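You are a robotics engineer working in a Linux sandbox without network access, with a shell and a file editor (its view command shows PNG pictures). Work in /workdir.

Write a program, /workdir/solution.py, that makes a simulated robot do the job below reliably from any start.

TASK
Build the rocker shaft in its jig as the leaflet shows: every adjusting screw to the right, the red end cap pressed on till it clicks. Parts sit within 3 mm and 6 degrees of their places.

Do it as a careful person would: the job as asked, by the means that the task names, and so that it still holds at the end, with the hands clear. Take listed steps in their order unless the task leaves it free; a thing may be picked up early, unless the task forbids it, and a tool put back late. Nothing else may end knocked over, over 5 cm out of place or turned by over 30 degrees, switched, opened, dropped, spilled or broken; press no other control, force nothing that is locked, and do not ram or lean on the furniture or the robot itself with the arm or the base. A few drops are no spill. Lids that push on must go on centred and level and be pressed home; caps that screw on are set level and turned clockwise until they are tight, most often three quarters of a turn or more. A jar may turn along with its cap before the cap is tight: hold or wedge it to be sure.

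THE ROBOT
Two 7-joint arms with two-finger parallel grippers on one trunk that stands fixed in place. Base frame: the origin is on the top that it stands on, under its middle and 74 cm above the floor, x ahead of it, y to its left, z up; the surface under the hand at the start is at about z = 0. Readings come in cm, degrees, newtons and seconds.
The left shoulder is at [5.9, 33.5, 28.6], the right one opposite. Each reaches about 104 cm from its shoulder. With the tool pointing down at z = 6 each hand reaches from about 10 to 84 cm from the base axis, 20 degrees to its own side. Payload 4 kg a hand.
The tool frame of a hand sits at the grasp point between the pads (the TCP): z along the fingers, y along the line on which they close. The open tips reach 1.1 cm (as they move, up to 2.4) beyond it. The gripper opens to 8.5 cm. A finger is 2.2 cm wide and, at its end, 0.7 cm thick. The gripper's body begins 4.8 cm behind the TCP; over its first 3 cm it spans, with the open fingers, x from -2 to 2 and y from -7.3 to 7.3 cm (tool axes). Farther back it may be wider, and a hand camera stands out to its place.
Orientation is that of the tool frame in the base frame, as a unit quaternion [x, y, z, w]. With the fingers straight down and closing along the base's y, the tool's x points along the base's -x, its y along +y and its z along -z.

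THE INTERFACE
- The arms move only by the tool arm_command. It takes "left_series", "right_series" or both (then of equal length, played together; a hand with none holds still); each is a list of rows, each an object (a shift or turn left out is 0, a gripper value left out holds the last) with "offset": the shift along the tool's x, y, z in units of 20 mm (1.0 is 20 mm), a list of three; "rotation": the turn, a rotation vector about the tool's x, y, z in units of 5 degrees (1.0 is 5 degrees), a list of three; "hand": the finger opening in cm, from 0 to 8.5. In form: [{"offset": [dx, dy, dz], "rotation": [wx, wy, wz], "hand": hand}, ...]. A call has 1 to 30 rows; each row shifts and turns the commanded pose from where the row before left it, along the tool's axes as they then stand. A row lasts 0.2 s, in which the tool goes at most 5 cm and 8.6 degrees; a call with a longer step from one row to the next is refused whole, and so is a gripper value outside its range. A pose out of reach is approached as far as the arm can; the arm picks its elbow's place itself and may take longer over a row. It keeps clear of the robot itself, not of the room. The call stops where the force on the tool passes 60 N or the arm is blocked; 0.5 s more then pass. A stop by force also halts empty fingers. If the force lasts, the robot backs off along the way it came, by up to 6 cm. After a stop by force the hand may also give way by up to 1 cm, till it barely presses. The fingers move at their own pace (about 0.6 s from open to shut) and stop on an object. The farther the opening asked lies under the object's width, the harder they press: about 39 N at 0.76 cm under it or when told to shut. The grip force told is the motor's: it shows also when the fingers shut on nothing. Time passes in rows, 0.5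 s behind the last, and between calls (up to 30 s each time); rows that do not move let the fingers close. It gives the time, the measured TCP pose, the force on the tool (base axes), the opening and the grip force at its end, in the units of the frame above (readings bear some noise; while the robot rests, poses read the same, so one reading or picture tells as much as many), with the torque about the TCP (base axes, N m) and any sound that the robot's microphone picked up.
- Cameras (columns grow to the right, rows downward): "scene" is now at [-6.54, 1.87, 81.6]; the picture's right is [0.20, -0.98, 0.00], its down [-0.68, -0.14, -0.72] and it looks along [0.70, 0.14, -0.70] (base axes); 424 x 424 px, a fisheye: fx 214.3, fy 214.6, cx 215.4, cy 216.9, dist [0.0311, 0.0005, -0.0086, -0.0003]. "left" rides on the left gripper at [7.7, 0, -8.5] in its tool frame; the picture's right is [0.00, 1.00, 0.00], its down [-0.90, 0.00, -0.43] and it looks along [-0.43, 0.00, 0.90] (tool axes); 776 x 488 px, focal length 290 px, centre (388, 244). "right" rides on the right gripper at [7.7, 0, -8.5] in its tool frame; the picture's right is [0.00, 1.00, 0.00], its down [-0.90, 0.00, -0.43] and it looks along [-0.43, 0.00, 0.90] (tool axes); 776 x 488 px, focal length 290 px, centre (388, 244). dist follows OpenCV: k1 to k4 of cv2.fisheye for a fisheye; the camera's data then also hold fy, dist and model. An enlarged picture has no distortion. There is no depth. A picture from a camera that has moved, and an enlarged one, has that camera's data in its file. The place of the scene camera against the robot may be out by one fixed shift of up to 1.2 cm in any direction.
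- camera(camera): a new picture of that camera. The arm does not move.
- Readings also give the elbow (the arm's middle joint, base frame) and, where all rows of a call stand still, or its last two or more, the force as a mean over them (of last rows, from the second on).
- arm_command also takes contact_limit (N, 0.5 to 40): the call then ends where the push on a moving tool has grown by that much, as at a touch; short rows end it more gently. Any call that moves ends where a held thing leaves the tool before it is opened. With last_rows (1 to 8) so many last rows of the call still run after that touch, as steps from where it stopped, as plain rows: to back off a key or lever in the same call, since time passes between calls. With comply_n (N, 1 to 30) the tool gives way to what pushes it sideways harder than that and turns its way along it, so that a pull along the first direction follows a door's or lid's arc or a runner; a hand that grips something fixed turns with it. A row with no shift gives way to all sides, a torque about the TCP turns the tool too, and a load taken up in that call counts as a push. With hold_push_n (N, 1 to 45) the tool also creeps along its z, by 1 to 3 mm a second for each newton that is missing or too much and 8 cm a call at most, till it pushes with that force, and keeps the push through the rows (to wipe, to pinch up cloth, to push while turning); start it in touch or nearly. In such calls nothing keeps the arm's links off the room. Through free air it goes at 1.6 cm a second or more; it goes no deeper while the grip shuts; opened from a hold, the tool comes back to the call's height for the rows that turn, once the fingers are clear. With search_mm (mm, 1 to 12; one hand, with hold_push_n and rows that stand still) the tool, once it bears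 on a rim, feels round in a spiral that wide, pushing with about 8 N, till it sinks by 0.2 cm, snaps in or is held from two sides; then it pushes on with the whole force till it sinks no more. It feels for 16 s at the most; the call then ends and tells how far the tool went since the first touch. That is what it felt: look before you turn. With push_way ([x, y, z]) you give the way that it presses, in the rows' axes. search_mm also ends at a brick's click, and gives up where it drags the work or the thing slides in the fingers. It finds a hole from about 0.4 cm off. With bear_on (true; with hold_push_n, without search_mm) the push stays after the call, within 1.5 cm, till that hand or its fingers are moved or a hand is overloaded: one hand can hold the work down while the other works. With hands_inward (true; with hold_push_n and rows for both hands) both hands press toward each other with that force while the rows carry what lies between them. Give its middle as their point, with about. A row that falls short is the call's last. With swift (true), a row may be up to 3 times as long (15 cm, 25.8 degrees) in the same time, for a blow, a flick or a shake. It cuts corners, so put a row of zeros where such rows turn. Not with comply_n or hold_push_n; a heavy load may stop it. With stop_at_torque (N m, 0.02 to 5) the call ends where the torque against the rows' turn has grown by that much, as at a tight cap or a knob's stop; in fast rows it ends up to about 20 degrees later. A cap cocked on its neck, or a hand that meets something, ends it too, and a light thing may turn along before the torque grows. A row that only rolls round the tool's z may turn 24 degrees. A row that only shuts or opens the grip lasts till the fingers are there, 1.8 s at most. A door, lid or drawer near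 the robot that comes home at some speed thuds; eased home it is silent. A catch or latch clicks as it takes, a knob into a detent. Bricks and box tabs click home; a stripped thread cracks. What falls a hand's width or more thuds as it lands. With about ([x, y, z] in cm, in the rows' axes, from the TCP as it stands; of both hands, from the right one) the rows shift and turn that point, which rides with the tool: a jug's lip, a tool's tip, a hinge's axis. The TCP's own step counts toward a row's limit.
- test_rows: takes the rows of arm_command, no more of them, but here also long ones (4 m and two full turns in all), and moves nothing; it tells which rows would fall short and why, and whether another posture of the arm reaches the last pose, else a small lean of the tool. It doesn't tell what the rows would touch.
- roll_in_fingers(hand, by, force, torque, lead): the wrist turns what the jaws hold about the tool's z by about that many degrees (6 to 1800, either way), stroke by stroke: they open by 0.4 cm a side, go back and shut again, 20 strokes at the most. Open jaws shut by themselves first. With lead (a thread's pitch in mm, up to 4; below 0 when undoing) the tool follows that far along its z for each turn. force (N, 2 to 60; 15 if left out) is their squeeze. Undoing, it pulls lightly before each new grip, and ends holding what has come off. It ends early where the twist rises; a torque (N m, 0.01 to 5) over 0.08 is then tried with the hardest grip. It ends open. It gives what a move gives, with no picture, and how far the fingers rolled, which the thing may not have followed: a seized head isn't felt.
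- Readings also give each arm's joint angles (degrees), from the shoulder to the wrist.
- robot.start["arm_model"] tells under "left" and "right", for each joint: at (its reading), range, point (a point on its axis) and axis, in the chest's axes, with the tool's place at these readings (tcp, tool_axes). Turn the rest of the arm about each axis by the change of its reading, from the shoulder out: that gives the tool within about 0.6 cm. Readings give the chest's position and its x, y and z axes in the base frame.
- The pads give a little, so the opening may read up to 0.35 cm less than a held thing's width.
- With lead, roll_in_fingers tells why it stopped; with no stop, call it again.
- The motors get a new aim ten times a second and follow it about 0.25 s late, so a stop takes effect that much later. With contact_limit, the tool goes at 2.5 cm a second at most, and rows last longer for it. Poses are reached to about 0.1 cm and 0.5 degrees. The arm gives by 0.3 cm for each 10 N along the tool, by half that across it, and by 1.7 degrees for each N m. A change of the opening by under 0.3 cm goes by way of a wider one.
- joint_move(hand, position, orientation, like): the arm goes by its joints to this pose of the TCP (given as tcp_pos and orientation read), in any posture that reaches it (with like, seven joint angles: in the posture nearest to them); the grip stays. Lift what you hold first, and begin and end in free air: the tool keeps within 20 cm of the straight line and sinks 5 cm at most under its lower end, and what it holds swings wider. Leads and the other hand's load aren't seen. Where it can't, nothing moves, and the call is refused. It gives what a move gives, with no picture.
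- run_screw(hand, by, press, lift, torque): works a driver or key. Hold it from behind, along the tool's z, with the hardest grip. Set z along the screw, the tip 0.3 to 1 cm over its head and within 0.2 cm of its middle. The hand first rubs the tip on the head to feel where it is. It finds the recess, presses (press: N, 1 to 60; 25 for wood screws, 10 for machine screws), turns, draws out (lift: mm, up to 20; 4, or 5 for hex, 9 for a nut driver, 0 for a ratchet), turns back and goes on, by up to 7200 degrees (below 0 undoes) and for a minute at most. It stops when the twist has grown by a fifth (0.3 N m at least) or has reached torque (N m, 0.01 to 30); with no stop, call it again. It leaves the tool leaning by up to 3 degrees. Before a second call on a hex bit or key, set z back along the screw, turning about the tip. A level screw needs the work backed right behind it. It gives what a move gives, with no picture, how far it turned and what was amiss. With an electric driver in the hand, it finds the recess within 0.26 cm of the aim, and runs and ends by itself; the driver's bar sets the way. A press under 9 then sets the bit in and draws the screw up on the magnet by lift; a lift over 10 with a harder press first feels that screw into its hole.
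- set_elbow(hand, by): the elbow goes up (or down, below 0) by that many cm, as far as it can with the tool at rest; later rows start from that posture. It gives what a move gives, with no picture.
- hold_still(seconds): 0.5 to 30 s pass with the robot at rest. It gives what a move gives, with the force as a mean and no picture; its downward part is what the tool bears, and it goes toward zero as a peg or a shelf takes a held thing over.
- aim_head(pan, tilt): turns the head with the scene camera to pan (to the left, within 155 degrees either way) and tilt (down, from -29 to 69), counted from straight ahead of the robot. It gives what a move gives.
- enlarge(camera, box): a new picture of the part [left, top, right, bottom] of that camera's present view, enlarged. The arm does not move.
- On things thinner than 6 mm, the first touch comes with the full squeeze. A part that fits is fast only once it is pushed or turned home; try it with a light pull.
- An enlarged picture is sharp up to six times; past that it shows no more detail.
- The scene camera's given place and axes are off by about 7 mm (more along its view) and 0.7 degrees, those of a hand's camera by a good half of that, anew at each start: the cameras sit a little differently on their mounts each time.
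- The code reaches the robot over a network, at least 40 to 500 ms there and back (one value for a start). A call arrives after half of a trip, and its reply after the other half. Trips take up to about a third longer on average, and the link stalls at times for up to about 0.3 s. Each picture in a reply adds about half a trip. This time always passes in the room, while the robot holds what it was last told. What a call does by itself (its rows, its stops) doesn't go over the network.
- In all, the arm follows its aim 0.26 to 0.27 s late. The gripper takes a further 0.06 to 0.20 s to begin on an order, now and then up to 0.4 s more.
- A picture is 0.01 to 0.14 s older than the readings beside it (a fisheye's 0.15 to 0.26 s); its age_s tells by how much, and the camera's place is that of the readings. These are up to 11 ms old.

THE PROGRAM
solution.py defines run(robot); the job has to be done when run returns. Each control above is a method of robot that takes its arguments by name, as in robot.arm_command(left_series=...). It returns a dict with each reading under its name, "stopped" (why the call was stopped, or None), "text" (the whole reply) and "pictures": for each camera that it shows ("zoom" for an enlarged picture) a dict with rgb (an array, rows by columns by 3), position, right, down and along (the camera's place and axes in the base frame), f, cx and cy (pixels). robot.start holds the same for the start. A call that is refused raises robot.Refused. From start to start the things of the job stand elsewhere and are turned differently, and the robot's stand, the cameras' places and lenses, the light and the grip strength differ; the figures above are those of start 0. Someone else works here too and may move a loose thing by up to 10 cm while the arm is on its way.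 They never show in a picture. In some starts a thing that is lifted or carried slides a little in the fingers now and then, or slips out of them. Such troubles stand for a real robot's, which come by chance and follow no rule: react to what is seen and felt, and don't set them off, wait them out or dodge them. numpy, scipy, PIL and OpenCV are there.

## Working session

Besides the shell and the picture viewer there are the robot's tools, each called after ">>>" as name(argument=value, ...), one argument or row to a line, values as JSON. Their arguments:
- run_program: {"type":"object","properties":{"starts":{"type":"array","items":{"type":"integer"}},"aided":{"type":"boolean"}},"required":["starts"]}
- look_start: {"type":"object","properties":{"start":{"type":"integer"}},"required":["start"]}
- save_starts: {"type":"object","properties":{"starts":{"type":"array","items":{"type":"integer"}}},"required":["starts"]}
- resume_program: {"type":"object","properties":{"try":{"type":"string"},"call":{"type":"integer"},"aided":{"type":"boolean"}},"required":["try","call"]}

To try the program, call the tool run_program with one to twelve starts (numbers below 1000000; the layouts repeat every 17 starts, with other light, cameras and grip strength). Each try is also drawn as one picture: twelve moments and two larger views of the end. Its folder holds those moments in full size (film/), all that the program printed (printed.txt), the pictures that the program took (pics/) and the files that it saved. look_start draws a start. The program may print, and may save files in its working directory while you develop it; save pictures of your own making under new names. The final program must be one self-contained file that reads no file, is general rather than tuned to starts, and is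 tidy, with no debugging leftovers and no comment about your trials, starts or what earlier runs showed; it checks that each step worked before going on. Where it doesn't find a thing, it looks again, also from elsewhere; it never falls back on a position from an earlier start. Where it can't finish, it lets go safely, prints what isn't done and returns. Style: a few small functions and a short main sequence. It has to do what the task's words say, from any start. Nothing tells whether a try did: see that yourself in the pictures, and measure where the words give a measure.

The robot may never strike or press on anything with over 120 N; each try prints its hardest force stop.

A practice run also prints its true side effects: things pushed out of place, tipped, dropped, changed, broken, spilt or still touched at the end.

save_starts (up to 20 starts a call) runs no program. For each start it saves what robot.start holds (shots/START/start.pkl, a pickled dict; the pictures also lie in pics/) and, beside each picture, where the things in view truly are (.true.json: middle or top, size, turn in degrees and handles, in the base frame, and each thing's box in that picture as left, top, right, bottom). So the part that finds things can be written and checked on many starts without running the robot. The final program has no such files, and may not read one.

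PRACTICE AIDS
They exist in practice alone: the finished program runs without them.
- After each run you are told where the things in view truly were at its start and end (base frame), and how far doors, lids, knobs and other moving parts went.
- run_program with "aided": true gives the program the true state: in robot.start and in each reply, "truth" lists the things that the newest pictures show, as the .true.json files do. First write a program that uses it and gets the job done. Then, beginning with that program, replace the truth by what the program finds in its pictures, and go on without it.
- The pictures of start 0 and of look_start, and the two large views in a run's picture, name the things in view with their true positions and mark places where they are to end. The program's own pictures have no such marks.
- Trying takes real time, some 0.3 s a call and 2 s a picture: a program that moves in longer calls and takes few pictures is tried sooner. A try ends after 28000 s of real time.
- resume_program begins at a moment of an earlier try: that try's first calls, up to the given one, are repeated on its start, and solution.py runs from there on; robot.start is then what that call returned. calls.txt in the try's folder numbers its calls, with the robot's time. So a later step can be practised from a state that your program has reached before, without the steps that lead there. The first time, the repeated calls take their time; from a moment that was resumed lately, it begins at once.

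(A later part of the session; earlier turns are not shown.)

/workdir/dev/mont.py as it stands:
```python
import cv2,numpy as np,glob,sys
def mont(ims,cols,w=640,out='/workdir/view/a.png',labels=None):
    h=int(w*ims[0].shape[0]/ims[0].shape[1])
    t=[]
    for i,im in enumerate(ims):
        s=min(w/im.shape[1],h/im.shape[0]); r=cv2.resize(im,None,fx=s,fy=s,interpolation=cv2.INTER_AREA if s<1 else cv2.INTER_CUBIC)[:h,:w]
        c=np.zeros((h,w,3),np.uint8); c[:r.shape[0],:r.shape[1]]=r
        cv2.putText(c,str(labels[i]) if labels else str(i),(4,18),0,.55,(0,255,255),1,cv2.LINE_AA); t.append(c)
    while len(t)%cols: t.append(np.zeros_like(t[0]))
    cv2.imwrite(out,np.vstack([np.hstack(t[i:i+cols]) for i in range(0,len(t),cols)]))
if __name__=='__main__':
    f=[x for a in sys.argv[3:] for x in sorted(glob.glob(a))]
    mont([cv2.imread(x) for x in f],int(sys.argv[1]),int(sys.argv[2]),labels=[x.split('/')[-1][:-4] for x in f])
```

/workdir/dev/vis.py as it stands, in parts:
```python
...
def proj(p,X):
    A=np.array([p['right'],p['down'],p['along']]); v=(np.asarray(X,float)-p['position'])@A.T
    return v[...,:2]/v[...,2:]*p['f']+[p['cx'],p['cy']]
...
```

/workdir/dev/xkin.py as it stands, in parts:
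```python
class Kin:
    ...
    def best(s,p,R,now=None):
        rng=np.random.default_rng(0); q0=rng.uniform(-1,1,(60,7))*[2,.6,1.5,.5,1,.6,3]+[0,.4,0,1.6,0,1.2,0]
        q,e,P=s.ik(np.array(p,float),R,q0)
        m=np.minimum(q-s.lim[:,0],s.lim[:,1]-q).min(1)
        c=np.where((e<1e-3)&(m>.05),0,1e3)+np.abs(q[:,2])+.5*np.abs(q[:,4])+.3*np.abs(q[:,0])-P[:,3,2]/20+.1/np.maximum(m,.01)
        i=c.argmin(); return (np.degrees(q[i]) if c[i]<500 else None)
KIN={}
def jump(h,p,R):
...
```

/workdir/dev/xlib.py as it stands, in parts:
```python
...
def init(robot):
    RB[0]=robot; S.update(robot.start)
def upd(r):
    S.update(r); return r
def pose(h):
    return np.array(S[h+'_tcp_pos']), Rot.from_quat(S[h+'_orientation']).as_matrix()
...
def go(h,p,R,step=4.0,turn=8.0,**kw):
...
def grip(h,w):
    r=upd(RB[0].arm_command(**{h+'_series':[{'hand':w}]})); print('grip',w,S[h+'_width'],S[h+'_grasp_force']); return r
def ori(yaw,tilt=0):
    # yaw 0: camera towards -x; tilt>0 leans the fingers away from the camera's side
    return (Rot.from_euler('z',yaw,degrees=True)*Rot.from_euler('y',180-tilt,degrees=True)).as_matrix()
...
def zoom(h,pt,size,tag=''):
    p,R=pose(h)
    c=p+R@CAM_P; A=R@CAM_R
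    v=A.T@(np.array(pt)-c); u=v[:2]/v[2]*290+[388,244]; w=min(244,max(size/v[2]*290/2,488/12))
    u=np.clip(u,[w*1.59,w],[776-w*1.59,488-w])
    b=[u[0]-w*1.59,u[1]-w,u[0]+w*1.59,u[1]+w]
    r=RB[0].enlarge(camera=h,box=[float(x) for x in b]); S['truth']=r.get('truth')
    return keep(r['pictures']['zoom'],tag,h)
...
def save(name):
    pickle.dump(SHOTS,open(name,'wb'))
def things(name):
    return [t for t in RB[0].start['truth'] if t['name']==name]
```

View /workdir/view/a.png

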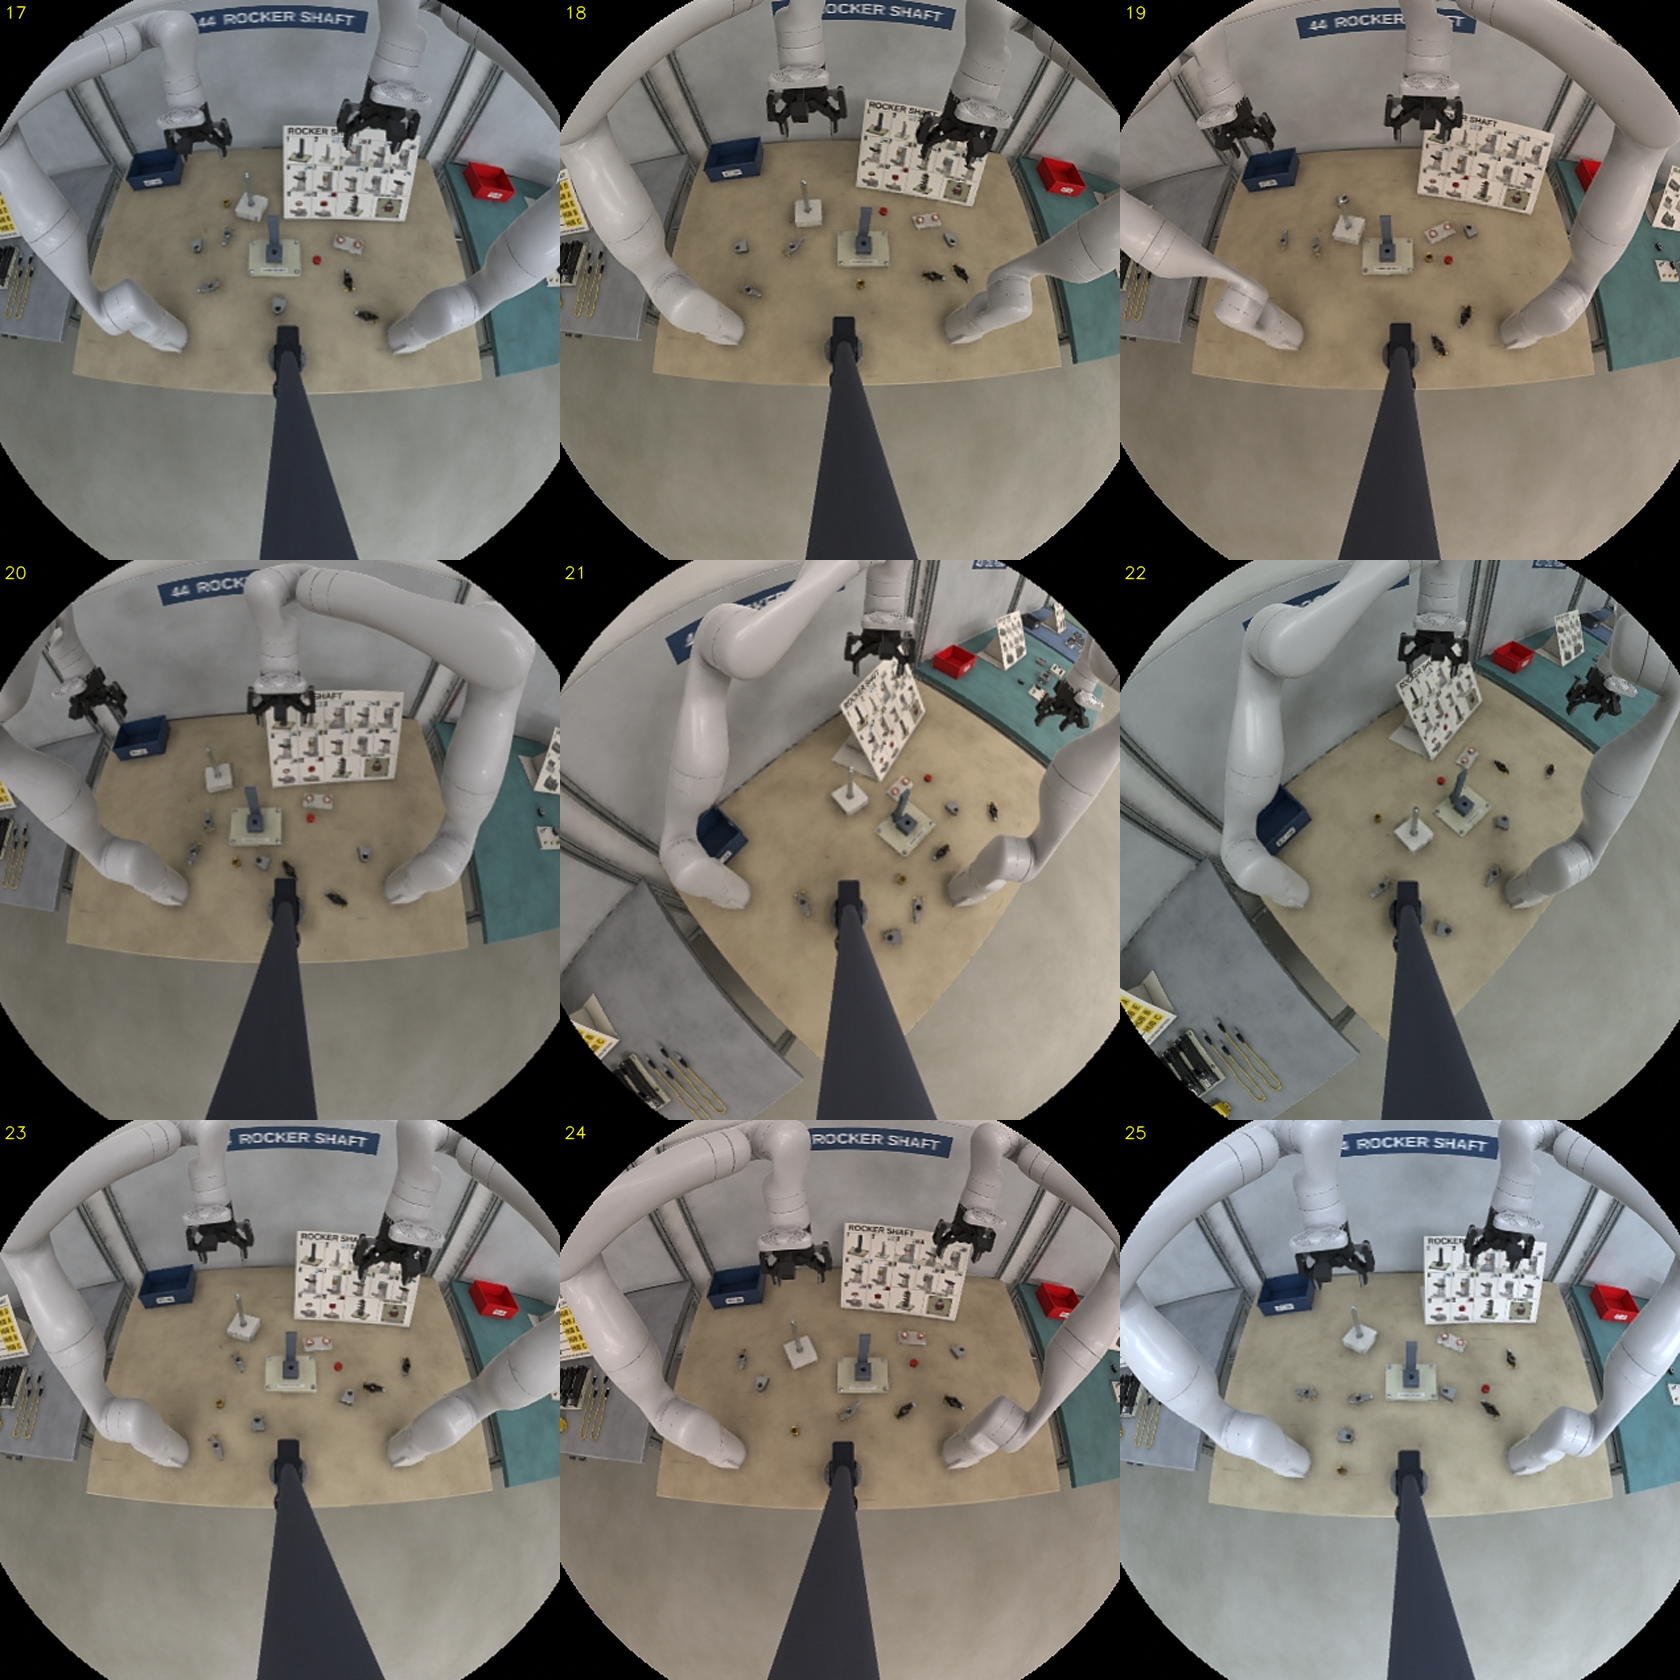

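>>> run_program(
  starts=[26,27,28,29,30,31,32,33],
  aided=true,
)

```text
start 26: the program ran to its end; ended at 2 s after 10 calls; force stops 0; side effects: none; picture: runs/010_start26/film.png
truly, at the start (base frame, cm): rocker shaft middle [42.9, 23.1, 9.1], turned -79.0 degrees; thrust washer middle [42.9, -5.4, 1.8], turned -62.0 degrees; inlet rocker middle [23.5, 32.0, 0.8], turned -145.0 degrees; rocker pedestal middle [45.0, 11.7, 1.0], turned 137.0 degrees; exhaust rocker middle [22.0, -17.1, 0.8], turned 132.0 degrees; spacer tube middle [20.0, 4.2, 1.1], turned 27.0 degrees; inlet rocker middle [21.4, 22.8, 0.8], turned -118.0 degrees; rocker pedestal middle [38.4, -19.7, 1.0], turned -152.0 degrees; exhaust rocker middle [23.0, -35.8, 0.8], turned 54.0 degrees; thrust washer middle [45.5, -10.3, 1.8], turned -62.0 degrees; end cap middle [29.5, -5.8, 0.7], turned -117.0 degrees; shaft holder middle [42.9, 23.1, 1.5], turned -79.0 degrees; washer holder middle [44.2, -7.9, 1.1], turned -62.0 degrees
truly, at the end (base frame, cm): rocker shaft middle [42.9, 23.1, 9.1], turned -79.0 degrees; thrust washer middle [42.9, -5.4, 1.8], turned -62.0 degrees; inlet rocker middle [23.5, 32.0, 0.8], turned -145.0 degrees; rocker pedestal middle [45.0, 11.7, 1.0], turned 137.0 degrees; exhaust rocker middle [22.0, -17.1, 0.8], turned 132.0 degrees; spacer tube middle [20.0, 4.2, 1.1], turned 27.0 degrees; inlet rocker middle [21.4, 22.8, 0.8], turned -118.0 degrees; rocker pedestal middle [38.4, -19.7, 1.0], turned -152.0 degrees; exhaust rocker middle [23.0, -35.8, 0.8], turned 54.0 degrees; thrust washer middle [45.5, -10.3, 1.8], turned -62.0 degrees; end cap middle [29.5, -5.8, 0.7], turned -117.0 degrees; shaft holder middle [42.9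, 23.1, 1.5], turned -79.0 degrees; washer holder middle [44.2, -7.9, 1.1], turned -62.0 degrees

start 27: the program ran to its end; ended at 6 s after 10 calls; force stops 0; side effects: none; picture: runs/010_start27/film.png
truly, at the start (base frame, cm): rocker shaft middle [48.2, 9.9, 9.1], turned -105.0 degrees; thrust washer middle [33.1, -7.3, 1.8], turned -88.0 degrees; inlet rocker middle [34.3, 31.8, 0.8], turned 168.0 degrees; rocker pedestal middle [44.4, 40.0, 1.0], turned -161.0 degrees; exhaust rocker middle [11.1, -5.8, 0.8], turned -177.0 degrees; spacer tube middle [27.3, 44.7, 1.1], turned 130.0 degrees; inlet rocker middle [27.3, 21.8, 0.8], turned -80.0 degrees; rocker pedestal middle [14.9, 1.7, 1.0], turned 37.0 degrees; exhaust rocker middle [8.8, -22.2, 0.8], turned 22.0 degrees; thrust washer middle [33.4, -12.9, 1.8], turned -88.0 degrees; end cap middle [42.5, -21.6, 0.7], turned 165.0 degrees; leaflet middle [61.1, -22.7, 13.3], turned -104.0 degrees; washer holder middle [33.3, -10.1, 1.1], turned -88.0 degrees; shaft holder middle [48.2, 9.9, 1.5], turned -105.0 degrees
truly, at the end (base frame, cm): rocker shaft middle [48.2, 9.9, 9.1], turned -105.0 degrees; thrust washer middle [33.1, -7.3, 1.8], turned -88.0 degrees; inlet rocker middle [34.3, 31.8, 0.8], turned 168.0 degrees; rocker pedestal middle [44.4, 40.0, 1.0], turned -161.0 degrees; exhaust rocker middle [11.1, -5.8, 0.8], turned -177.0 degrees; spacer tube middle [27.3, 44.7, 1.1], turned 130.0 degrees; inlet rocker middle [27.3, 21.8, 0.8], turned -80.0 degrees; rocker pedestal middle [14.9, 1.7, 1.0], turned 37.0 degrees; exhaust rocker middle [8.8, -22.2, 0.8], turned 22.0 degrees; thrust washer middle [33.4, -12.9, 1.8], turned -88.0 degrees; end cap middle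 [42.5, -21.6, 0.7], turned 165.0 degrees; leaflet middle [61.1, -22.7, 13.3], turned -104.0 degrees; washer holder middle [33.3, -10.1, 1.1], turned -88.0 degrees; shaft holder middle [48.2, 9.9, 1.5], turned -105.0 degrees

start 28: the program ran to its end; ended at 2 s after 10 calls; force stops 0; side effects: none; picture: runs/010_start28/film.png
truly, at the start (base frame, cm): rocker shaft middle [43.4, 21.7, 9.1], turned -59.0 degrees; thrust washer middle [44.9, -4.4, 1.8], turned -69.0 degrees; inlet rocker middle [25.9, 37.8, 0.8], turned 19.0 degrees; rocker pedestal middle [45.6, 11.2, 1.0], turned 86.0 degrees; exhaust rocker middle [30.3, -14.6, 0.8], turned 178.0 degrees; spacer tube middle [24.4, 19.3, 1.1], turned -97.0 degrees; inlet rocker middle [9.0, 6.4, 0.8], turned 154.0 degrees; rocker pedestal middle [12.3, -19.3, 1.0], turned -123.0 degrees; exhaust rocker middle [35.3, -30.0, 0.8], turned 146.0 degrees; thrust washer middle [46.9, -9.6, 1.8], turned -69.0 degrees; end cap middle [28.3, -9.1, 0.7], turned -107.0 degrees; shaft holder middle [43.4, 21.7, 1.5], turned -59.0 degrees; washer holder middle [45.9, -7.0, 1.1], turned -69.0 degrees; leaflet middle [62.0, -19.1, 13.3], turned -92.0 degrees
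truly, at the end (base frame, cm): rocker shaft middle [43.4, 21.7, 9.1], turned -59.0 degrees; thrust washer middle [44.9, -4.4, 1.8], turned -69.0 degrees; inlet rocker middle [25.9, 37.8, 0.8], turned 19.0 degrees; rocker pedestal middle [45.6, 11.2, 1.0], turned 86.0 degrees; exhaust rocker middle [30.3, -14.6, 0.8], turned 178.0 degrees; spacer tube middle [24.4, 19.3, 1.1], turned -97.0 degrees; inlet rocker middle [9.0, 6.4, 0.8], turned 154.0 degrees; rocker pedestal middle [12.3, -19.3, 1.0], turned -123.0 degrees; exhaust rocker middle [35.3, -30.0, 0.8], turned 146.0 degrees; thrust washer middle [46.9, -9.6, 1.8], turned -69.0 degrees; end cap middle [28.3, -9.1, 0.7], turned -107.0 degrees; shaft holder middle [43.4, 21.7, 1.5], turned -59.0 degrees; washer holder middle [45.9, -7.0, 1.1], turned -69.0 degrees; leaflet middle [62.0, -19.1, 13.3], turned -92.0 degrees

start 29: the program ran to its end; ended at 2 s after 10 calls; force stops 0; side effects: none; picture: runs/010_start29/film.png
truly, at the start (base frame, cm): rocker shaft middle [44.9, 20.4, 9.1], turned -112.0 degrees; thrust washer middle [46.0, -7.3, 1.8], turned -106.0 degrees; inlet rocker middle [14.7, 23.7, 0.8], turned 25.0 degrees; rocker pedestal middle [41.9, 36.7, 1.0], turned 133.0 degrees; exhaust rocker middle [24.0, -10.3, 0.8], turned -61.0 degrees; spacer tube middle [34.2, 15.2, 1.1], turned 157.0 degrees; inlet rocker middle [28.0, 18.8, 0.8], turned 75.0 degrees; rocker pedestal middle [33.8, -33.8, 1.0], turned 179.0 degrees; exhaust rocker middle [30.7, -20.9, 0.8], turned 162.0 degrees; thrust washer middle [44.4, -12.6, 1.8], turned -106.0 degrees; end cap middle [31.9, -7.9, 0.7], turned 89.0 degrees; leaflet middle [63.7, -17.2, 13.3], turned -86.0 degrees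; washer holder middle [45.2, -10.0, 1.1], turned -106.0 degrees; shaft holder middle [44.9, 20.4, 1.5], turned -112.0 degrees
truly, at the end (base frame, cm): rocker shaft middle [44.9, 20.4, 9.1], turned -112.0 degrees; thrust washer middle [46.0, -7.3, 1.8], turned -106.0 degrees; inlet rocker middle [14.7, 23.7, 0.8], turned 25.0 degrees; rocker pedestal middle [41.9, 36.7, 1.0], turned 133.0 degrees; exhaust rocker middle [24.0, -10.3, 0.8], turned -61.0 degrees; spacer tube middle [34.2, 15.2, 1.1], turned 157.0 degrees; inlet rocker middle [28.0, 18.8, 0.8], turned 75.0 degrees; rocker pedestal middle [33.8, -33.8, 1.0], turned 179.0 degrees; exhaust rocker middle [30.7, -20.9, 0.8], turned 162.0 degrees; thrust washer middle [44.4, -12.6, 1.8], turned -106.0 degrees; end cap middle [31.9, -7.9, 0.7], turned 89.0 degrees; leaflet middle [63.7, -17.2, 13.3], turned -86.0 degrees; washer holder middle [45.2, -10.0, 1.1], turned -106.0 degrees; shaft holder middle [44.9, 20.4, 1.5], turned -112.0 degrees

start 30: the program ran to its end; ended at 3 s after 10 calls; force stops 0; side effects: none; picture: runs/010_start30/film.png
truly, at the start (base frame, cm): rocker shaft middle [43.1, 22.3, 9.1], turned -123.0 degrees; thrust washer middle [41.1, -5.6, 1.8], turned -93.0 degrees; inlet rocker middle [28.0, 28.0, 0.8], turned -90.0 degrees; rocker pedestal middle [20.7, 18.9, 1.0], turned -86.0 degrees; exhaust rocker middle [14.3, -20.5, 0.8], turned 18.0 degrees; spacer tube middle [41.8, -0.3, 1.1], turned -84.0 degrees; inlet rocker middle [18.7, 7.2, 0.8], turned 58.0 degrees; rocker pedestal middle [27.6, -13.7, 1.0], turned 169.0 degrees; exhaust rocker middle [19.8, -28.8, 0.8], turned 61.0 degrees; thrust washer middle [40.8, -11.2, 1.8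], turned -93.0 degrees; end cap middle [44.4, -16.9, 0.7], turned 71.0 degrees; leaflet middle [60.7, -27.1, 13.3], turned -83.0 degrees; washer holder middle [41.0, -8.4, 1.1], turned -93.0 degrees; shaft holder middle [43.1, 22.3, 1.5], turned -123.0 degrees
truly, at the end (base frame, cm): rocker shaft middle [43.1, 22.3, 9.1], turned -123.0 degrees; thrust washer middle [41.1, -5.6, 1.8], turned -93.0 degrees; inlet rocker middle [28.0, 28.0, 0.8], turned -90.0 degrees; rocker pedestal middle [20.7, 18.9, 1.0], turned -86.0 degrees; exhaust rocker middle [14.3, -20.5, 0.8], turned 18.0 degrees; spacer tube middle [41.8, -0.3, 1.1], turned -84.0 degrees; inlet rocker middle [18.7, 7.2, 0.8], turned 58.0 degrees; rocker pedestal middle [27.6, -13.7, 1.0], turned 169.0 degrees; exhaust rocker middle [19.8, -28.8, 0.8], turned 61.0 degrees; thrust washer middle [40.8, -11.2, 1.8], turned -93.0 degrees; end cap middle [44.4, -16.9, 0.7], turned 71.0 degrees; leaflet middle [60.7, -27.1, 13.3], turned -83.0 degrees; washer holder middle [41.0, -8.4, 1.1], turned -93.0 degrees; shaft holder middle [43.1, 22.3, 1.5], turned -123.0 degrees

start 31: the program ran to its end; ended at 2 s after 10 calls; force stops 0; side effects: none; picture: runs/010_start31/film.png
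truly, at the start (base frame, cm): rocker shaft middle [43.8, 10.8, 9.1], turned -107.0 degrees; thrust washer middle [43.2, -15.0, 1.8], turned -74.0 degrees; inlet rocker middle [20.1, 28.8, 0.8], turned 69.0 degrees; rocker pedestal middle [28.0, 13.4, 1.0], turned 121.0 degrees; exhaust rocker middle [22.5, -28.4, 0.8], turned 80.0 degrees; spacer tube middle [29.6, -22.4, 1.1], turned -61.0 degrees; inlet rocker middle [30.1, 22.3, 0.8], turned 28.0 degrees; rocker pedestal middle [20.4, -17.5, 1.0], turned 66.0 degrees; exhaust rocker middle [25.7, -35.9, 0.8], turned 176.0 degrees; thrust washer middle [44.8, -20.4, 1.8], turned -74.0 degrees; end cap middle [18.9, -11.1, 0.7], turned -64.0 degrees; leaflet middle [61.6, -21.2, 13.3], turned -86.0 degrees; washer holder middle [44.0, -17.7, 1.1], turned -74.0 degrees; shaft holder middle [43.8, 10.8, 1.5], turned -107.0 degrees
truly, at the end (base frame, cm): rocker shaft middle [43.8, 10.8, 9.1], turned -107.0 degrees; thrust washer middle [43.2, -15.0, 1.8], turned -74.0 degrees; inlet rocker middle [20.1, 28.8, 0.8], turned 69.0 degrees; rocker pedestal middle [28.0, 13.4, 1.0], turned 121.0 degrees; exhaust rocker middle [22.5, -28.4, 0.8], turned 80.0 degrees; spacer tube middle [29.6, -22.4, 1.1], turned -61.0 degrees; inlet rocker middle [30.1, 22.3, 0.8], turned 28.0 degrees; rocker pedestal middle [20.4, -17.5, 1.0], turned 66.0 degrees; exhaust rocker middle [25.7, -35.9, 0.8], turned 176.0 degrees; thrust washer middle [44.8, -20.4, 1.8], turned -74.0 degrees; end cap middle [18.9, -11.1, 0.7], turned -64.0 degrees; leaflet middle [61.6, -21.2, 13.3], turned -86.0 degrees; washer holder middle [44.0, -17.7, 1.1], turned -74.0 degrees; shaft holder middle [43.8, 10.8, 1.5], turned -107.0 degrees

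start 32: the program ran to its end; ended at 3 s after 10 calls; force stops 0; side effects: none; picture: runs/010_start32/film.png
truly, at the start (base frame, cm): rocker shaft middle [50.2, 18.6, 9.1], turned -85.0 degrees; thrust washer middle [35.0, -17.5, 1.8], turned -112.0 degrees; inlet rocker middle [31.3, 33.4, 0.8], turned 86.0 degrees; rocker pedestal middle [27.6, 41.6, 1.0], turned 0.0 degrees; exhaust rocker middle [15.3, 2.7, 0.8], turned -32.0 degrees; spacer tube middle [51.3, 29.0, 1.1], turned -147.0 degrees; inlet rocker middle [8.5, 17.2, 0.8], turned 42.0 degrees; rocker pedestal middle [10.0, -6.0, 1.0], turned -164.0 degrees; exhaust rocker middle [17.2, -23.0, 0.8], turned 19.0 degrees; thrust washer middle [32.9, -22.7, 1.8], turned -112.0 degrees; end cap middle [31.9, -10.5, 0.7], turned -116.0 degrees; shaft holder middle [50.2, 18.6, 1.5], turned -85.0 degrees; washer holder middle [33.9, -20.1, 1.1], turned -112.0 degrees; leaflet middle [64.2, -23.4, 13.3], turned -82.0 degrees
truly, at the end (base frame, cm): rocker shaft middle [50.2, 18.6, 9.1], turned -85.0 degrees; thrust washer middle [35.0, -17.5, 1.8], turned -112.0 degrees; inlet rocker middle [31.3, 33.4, 0.8], turned 86.0 degrees; rocker pedestal middle [27.6, 41.6, 1.0], turned 0.0 degrees; exhaust rocker middle [15.3, 2.7, 0.8], turned -32.0 degrees; spacer tube middle [51.3, 29.0, 1.1], turned -147.0 degrees; inlet rocker middle [8.5, 17.2, 0.8], turned 42.0 degrees; rocker pedestal middle [10.0, -6.0, 1.0], turned -164.0 degrees; exhaust rocker middle [17.2, -23.0, 0.8], turned 19.0 degrees; thrust washer middle [32.9, -22.7, 1.8], turned -112.0 degrees; end cap middle [31.9, -10.5, 0.7], turned -116.0 degrees; shaft holder middle [50.2, 18.6, 1.5], turned -85.0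 degrees; washer holder middle [33.9, -20.1, 1.1], turned -112.0 degrees; leaflet middle [64.2, -23.4, 13.3], turned -82.0 degrees

start 33: the program ran to its end; ended at 3 s after 10 calls; force stops 0; side effects: none; picture: runs/010_start33/film.png
truly, at the start (base frame, cm): rocker shaft middle [33.7, 5.6, 9.1], turned -33.0 degrees; thrust washer middle [41.7, -11.2, 1.8], turned -28.0 degrees; inlet rocker middle [1.9, 12.3, 0.8], turned -32.0 degrees; rocker pedestal middle [30.7, 19.5, 1.0], turned 162.0 degrees; exhaust rocker middle [23.9, -36.3, 0.8], turned -130.0 degrees; spacer tube middle [32.2, -20.8, 1.1], turned -55.0 degrees; inlet rocker middle [16.7, 3.2, 0.8], turned -2.0 degrees; rocker pedestal middle [43.9, -29.0, 1.0], turned 22.0 degrees; exhaust rocker middle [22.5, -46.0, 0.8], turned -43.0 degrees; thrust washer middle [46.6, -13.8, 1.8], turned -28.0 degrees; end cap middle [38.1, -16.8, 0.7], turned -57.0 degrees; washer holder middle [44.1, -12.5, 1.1], turned -28.0 degrees; shaft holder middle [33.7, 5.6, 1.5], turned -33.0 degrees; leaflet middle [65.2, -4.4, 13.3], turned -31.0 degrees
truly, at the end (base frame, cm): rocker shaft middle [33.7, 5.6, 9.1], turned -33.0 degrees; thrust washer middle [41.7, -11.2, 1.8], turned -28.0 degrees; inlet rocker middle [1.9, 12.3, 0.8], turned -32.0 degrees; rocker pedestal middle [30.7, 19.5, 1.0], turned 162.0 degrees; exhaust rocker middle [23.9, -36.3, 0.8], turned -130.0 degrees; spacer tube middle [32.2, -20.8, 1.1], turned -55.0 degrees; inlet rocker middle [16.7, 3.2, 0.8], turned -2.0 degrees; rocker pedestal middle [43.9, -29.0, 1.0], turned 22.0 degrees; exhaust rocker middle [22.5, -46.0, 0.8], turned -43.0 degrees; thrust washer middle [46.6, -13.8, 1.8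], turned -28.0 degrees; end cap middle [38.1, -16.8, 0.7], turned -57.0 degrees; washer holder middle [44.1, -12.5, 1.1], turned -28.0 degrees; shaft holder middle [33.7, 5.6, 1.5], turned -33.0 degrees; leaflet middle [65.2, -4.4, 13.3], turned -31.0 degrees
```

```bash
cd /workdir; cat > dev/v1.py <<'E'
from vis import *
ims=[];lab=[]
for s in range(26,34):
    D=pickle.load(open(f'/workdir/runs/010_start{s}/x5.pkl','rb'))
    ims.append(D[0]['rgb'][...,::-1]); lab.append(s)
mont(ims,4,424,labels=lab)
E
python3 dev/v1.py
cat > dev/v2.py <<'E'
from vis import *
import glob
def mosaic(D,res=10):
    xs=np.arange(75,-20,-1/res); ys=np.arange(65,-70,-1/res)
    X=np.stack(np.broadcast_arrays(xs[:,None],ys[None,:],1.0),-1)
    out=np.zeros(X.shape[:2]+(3,),np.uint8)
    for p in D[1:7]:
        uv=proj(p,X).astype(np.float32); ok=(uv>=1).all(-1)&(uv<422).all(-1)
        im=cv2.remap(p['rgb'][...,::-1].copy(),uv[...,0],uv[...,1],cv2.INTER_CUBIC); out[ok]=im[ok]
    return out
if __name__=='__main__':
    ims=[]
    for s in sys.argv[1:]:
        D=pickle.load(open(glob.glob(f'/workdir/runs/*_start{s}/x5.pkl')[0],'rb')); ims.append(mosaic(D))
    mont(ims,1,1350,labels=sys.argv[1:])
E
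cp view/a.png view/b.png; python3 dev/v2.py 21 27
```

```text
(no output)
```

View /workdir/view/b.png

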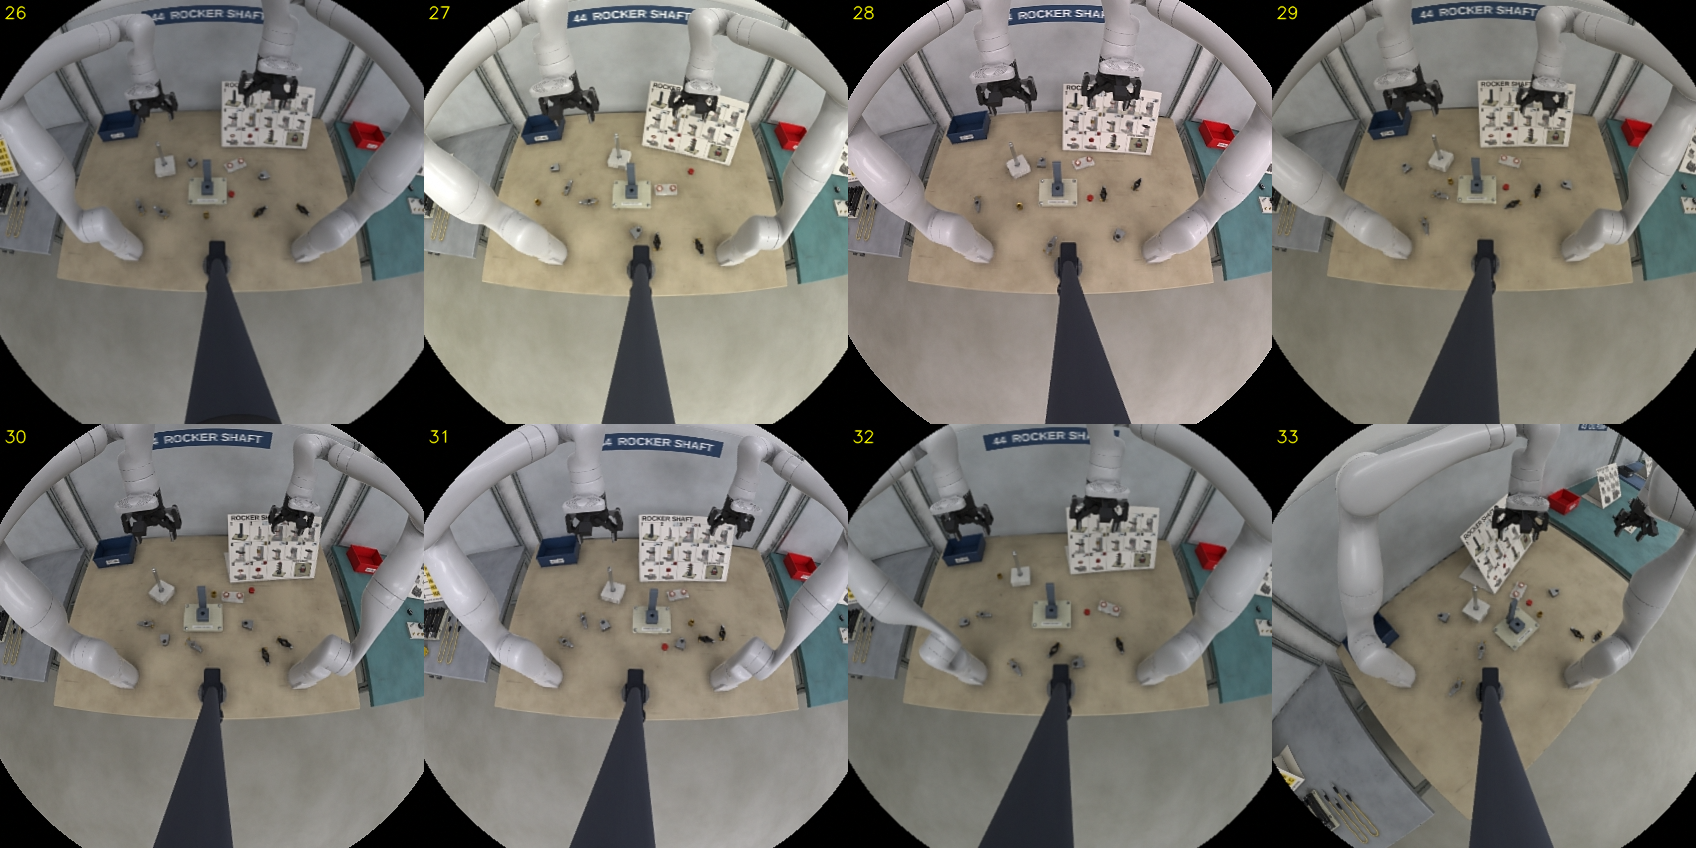

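View /workdir/view/a.png

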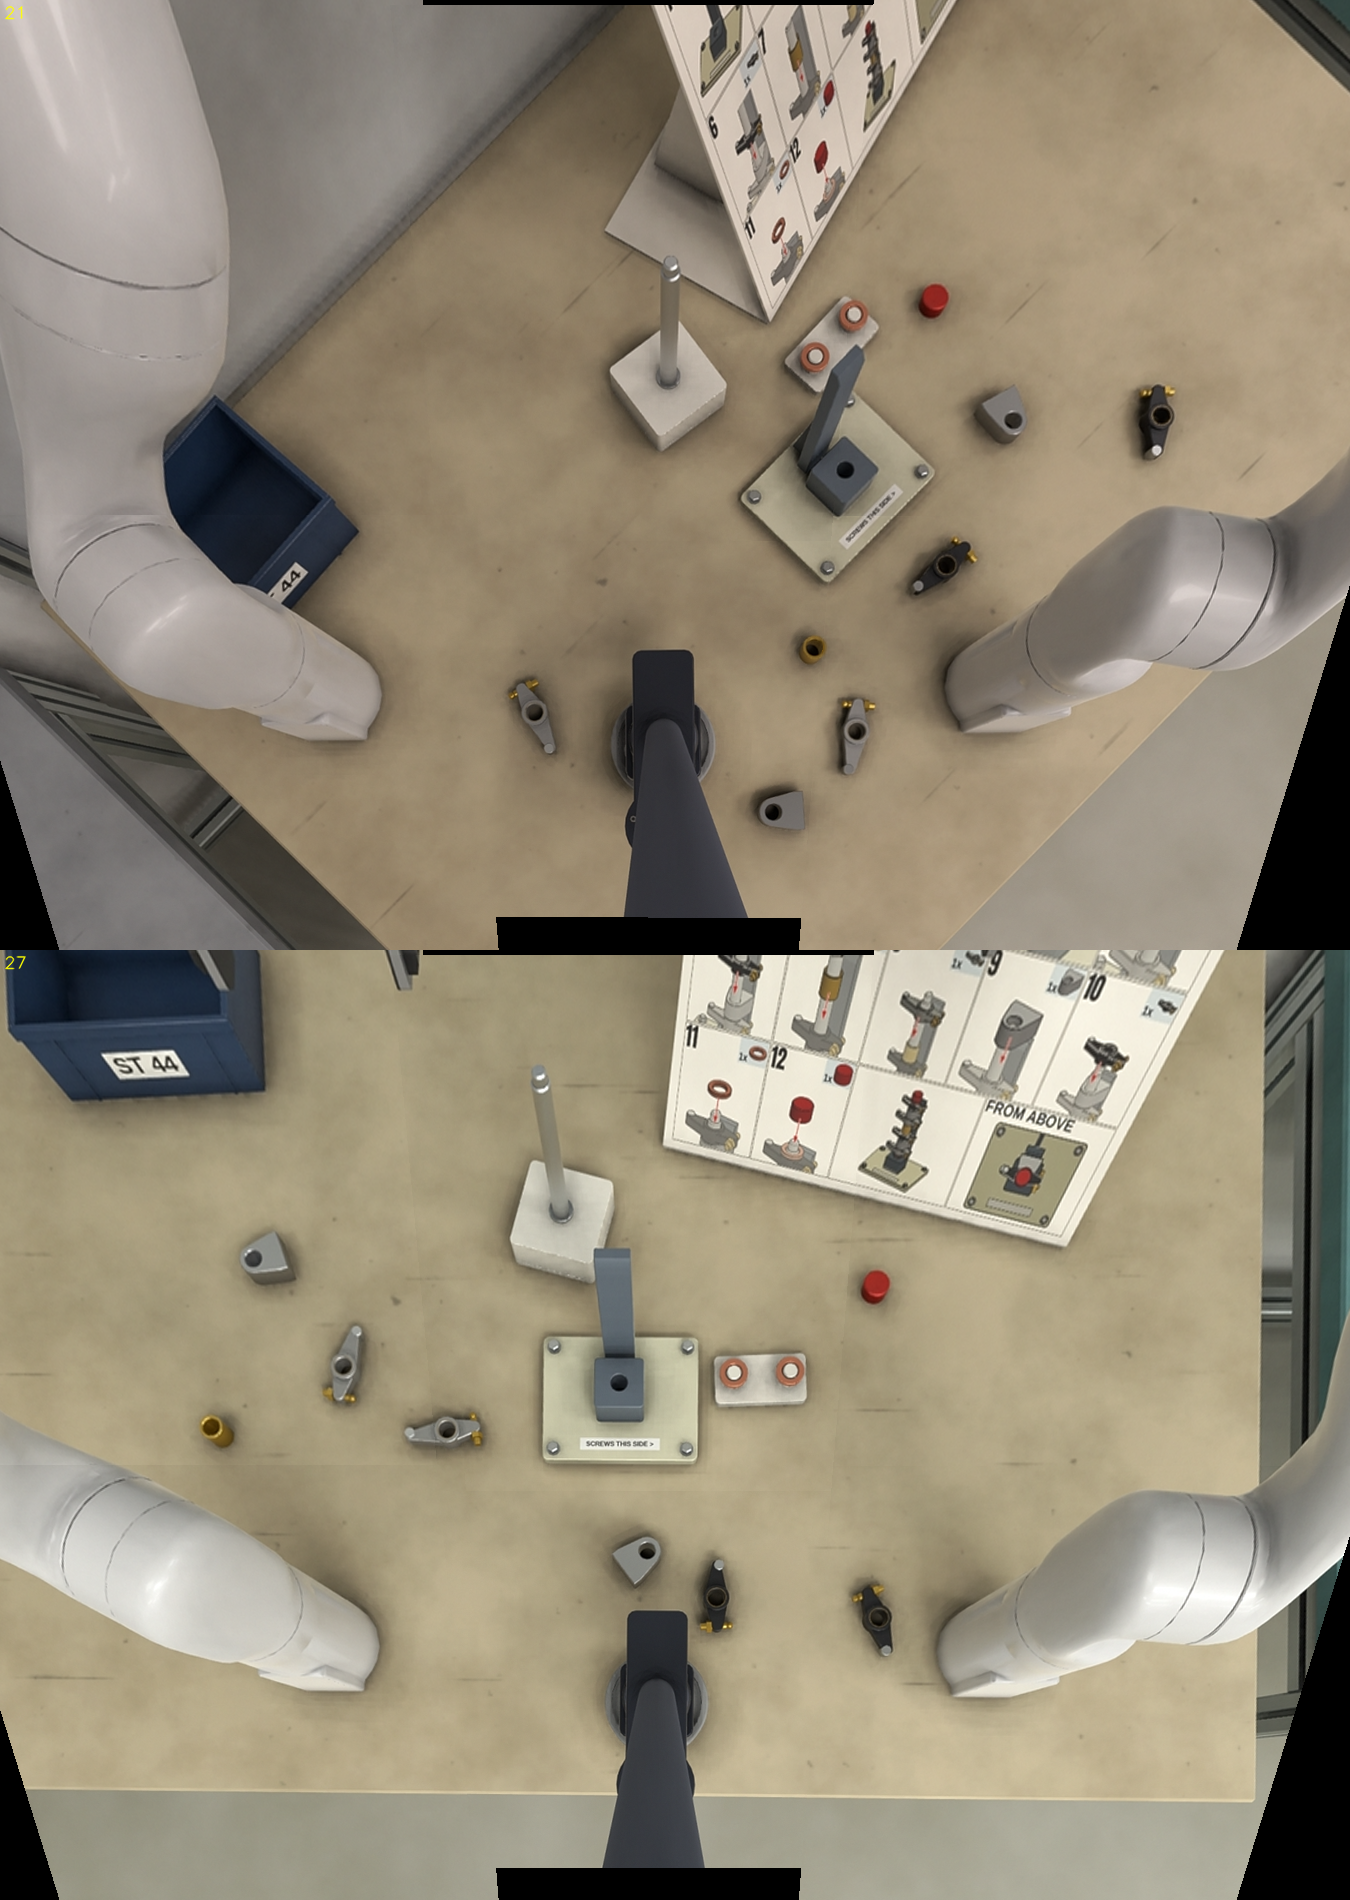

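```bash
cd /workdir; ls runs/010_start27/film runs/008_start0/film; python3 -c "
import cv2
print(cv2.imread('runs/010_start27/film.png').shape)"
```

```text
runs/008_start0/film:
00_0s.png
01_44s.png
02_77s.png
03_135s.png
04_201s.png
05_258s.png
06_323s.png
07_340s.png
08_383s.png
09_424s.png
10_455s.png
11_466s.png

runs/010_start27/film:
00_0s.png
01_0s.png
02_0s.png
03_2s.png
04_2s.png
05_2s.png
06_2s.png
07_2s.png
08_2s.png
09_6s.png
10_6s.png
11_6s.png
(1000, 1280, 3)
```

View /workdir/runs/008_start0/film.png

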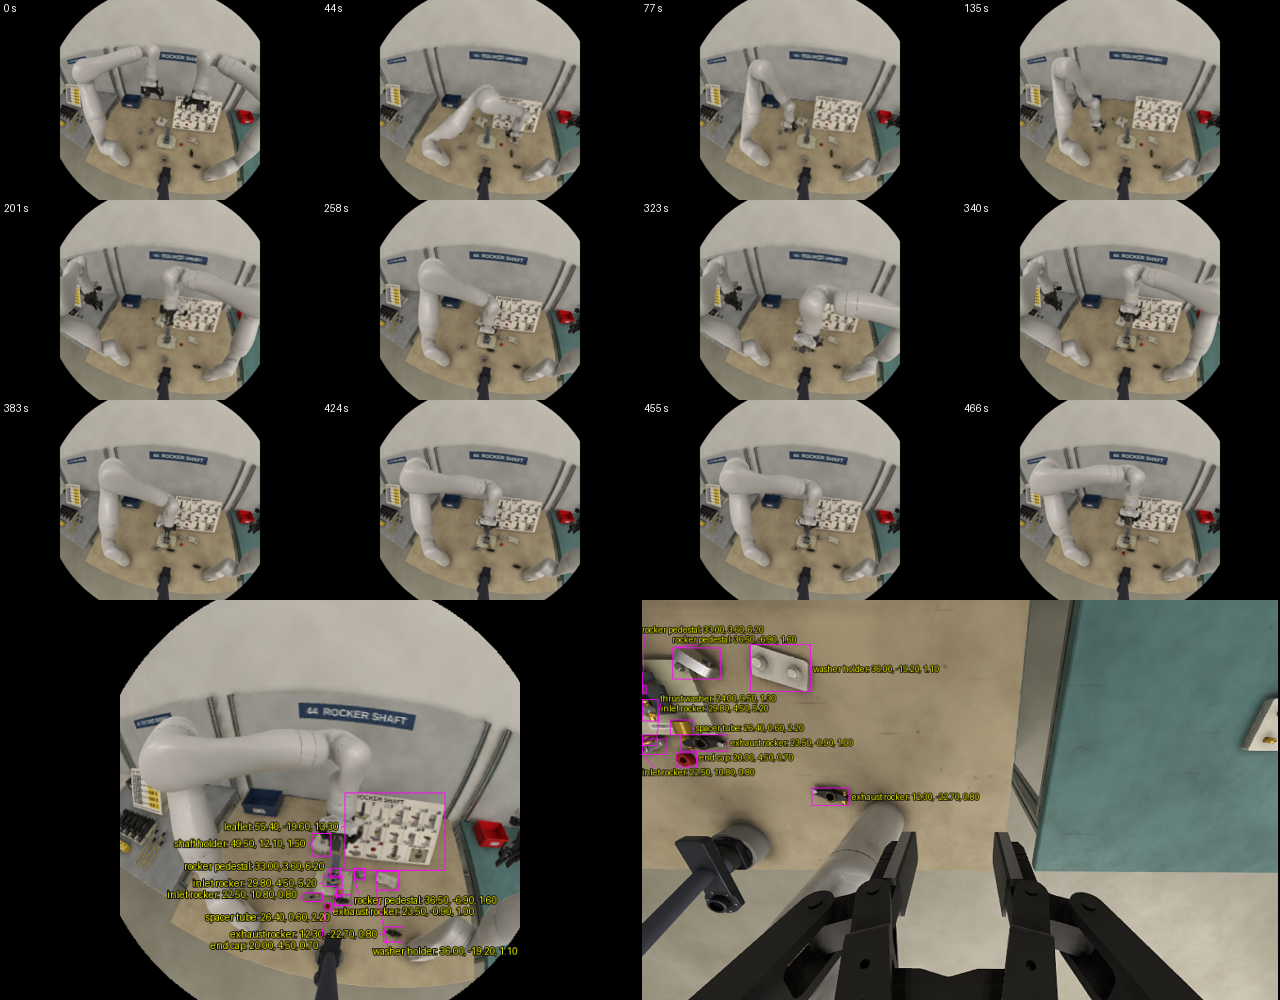

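```bash
cd /workdir; cat > dev/x6.py <<'E'
J=np.array([30.95,3.97,0]); JY=-90
def rz(a): return Rot.from_euler('z',a,degrees=True).as_matrix()
def T(name,near,cam='scene',quiet=False):
    r=RB[0].camera(camera=cam)
    c=[t for t in r['truth'] if t['name']==name]
    t=min(c,key=lambda t:np.linalg.norm(np.array(t['centre'])[:len(near)]-near)) if c else None
    if not quiet: print('TRUTH',t and {k:v for k,v in t.items() if k in('name','centre','yaw','tilt')})
    return t
def say(r): print([l for l in r['text'].split('\n') if not any(k in l for k in('joint','elbow','chest','head','orientation','moment','right_' if H[0]=='left' else 'left_'))])
def fine(h,p,R):
    go(h,np.array(p)+[0,0,1],R); go(h,p,R,step=.3)
H=['left']
def run(robot):
    init(robot)
    jump('right',[25,-50,38],ori(150))
    h='left'; P=np.array(T('rocker shaft',np.array([49.6,12.1]))['centre']); P[2]=0; R=ori(0)
    go(h,P+[0,0,26],R); grip(h,4); fine(h,P+[0,0,15.5],R); grip(h,0); zoom(h,P+[0,0,8],20,'shaftheld')
    say(go(h,P+[0,0,19],R,step=.4));go(h,P+[0,0,33],R,step=2); go(h,J+[0,0,33]+[-3,0,0],R,step=2); go(h,J+[-3,0,20],R,step=2); fine(h,J+[0,0,20],R); zoom(h,J+[0,0,5],8,'spigot'); T('rocker shaft',J)
    say(go(h,J+[0,0,15.5],R,step=.4,contact_limit=8)); T('rocker shaft',J)
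    grip(h,4); go(h,J+[0,0,30],R); T('rocker shaft',J)
    jobs=[('thrust washer',[36.8,-16.6],'left',0,2.7,1.5),('inlet rocker',[38.6,19.3],'left',(.5,.1),2.6,.2),('rocker pedestal',[34.6,28.9],'left',(0,-.8),3.8,.2),
          ('exhaust rocker',[23.4,-17.8],'right',(.25,.1),2.6,.2),('spacer tube',[51.5,21],'left',0,2.2,.4),('inlet rocker',[20.8,23.2],'right',(.5,.1),2.6,.2),
          ('rocker pedestal',[15.1,2.6],'right',(0,-.8),3.8,.2),('exhaust rocker',[12.3,-22.7],'right',(.25,.1),2.6,.2),('thrust washer',[35.2,-21.9],'left',0,2.7,1.5),('end cap',[30.1,-8.8],'left',0,2.6,.4)]
    last='left'; seat=4.3
    for (name,near,h,off,w,ztip),th in zip(jobs,[.4,1.6,2,1.6,2.2,1.6,2,1.6,.4,1.4]):
        print('=====',name); H[0]=h
        if h!=last: jump(last,[25,50*(1 if last=='left' else -1),38],ori(180))
        last=h
        t=T(name,np.array(near+[1.]),quiet=True)
        if t is None or np.linalg.norm(np.array(t['centre'][:2])-near)>11: t=min(things(name),key=lambda t:np.linalg.norm(np.array(t['centre'][:2])-near))
        P=np.array(t['centre']); P[2]=0; py=t['yaw']; g=np.zeros(3); ty=0
        if off: P=P+rz(py)@[off[0],off[1],0]; ty=0 if 'pedestal' not in name else 90
        else: py=JY; ty=90
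        if 'pedestal' in name: g=np.array([0,2.3,0])
        if 'exhaust' in name: ty=180
        G=P+rz(py)@g; R=ori(py+ty); z=ztip+2.4
        if near[0]==12.3:
            # out of the vertical's reach for the near arm: lean
            if not KIN[h].best(G+[0,0,z],R) is not None: print('no vertical ik')
        zz=33 if near[0]!=12.3 else 30
        if not jump(h,G+[0,0,zz],R) and not jump(h,G+[0,0,zz],ori(py+(ty:=ty+180))): continue
        R=ori(py+ty)
        grip(h,w+1.5); go(h,G+[0,0,8],R); fine(h,G+[0,0,z+3],R); zoom(h,P+[0,0,1],10,'pre '+name); fine(h,G+[0,0,z],R); grip(h,0)
        go(h,G+[0,0,z+2],R,step=.5); go(h,G+[0,0,30],R,step=2); zoom(h,pose(h)[0]-[0,0,2],10,'held '+name)
        R=ori(JY+ty); G=J+rz(JY)@g
        if not jump(h,G+[0,0,30],R): break
        fine(h,G+[0,0,22.6],R); zoom(h,J+[0,0,19],10,'above '+name); T(name,J+[0,0,20],h)
        low=max(15.6,seat+z-(1.6 if 'washer' in name else 0)-(.6 if 'cap' in name else -.1))
        say(go(h,G+[0,0,low],R,step=.4,contact_limit=8 if 'cap' not in name else 40)); T(name,J+[0,0,low-2],h)
        say(grip(h,w+.5)); say(upd(robot.hold_still(seconds=.5)));  go(h,G+[0,0,30],R); zoom(h,J+[0,0,9],18,'after '+name); T(name,J+[0,0,seat+th/2]); T('rocker shaft',J)
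        seat+=th
    save('x6.pkl')
E
cat dev/xlib.py dev/xkin.py dev/x6.py > solution.py
```

```text
(no output)
```

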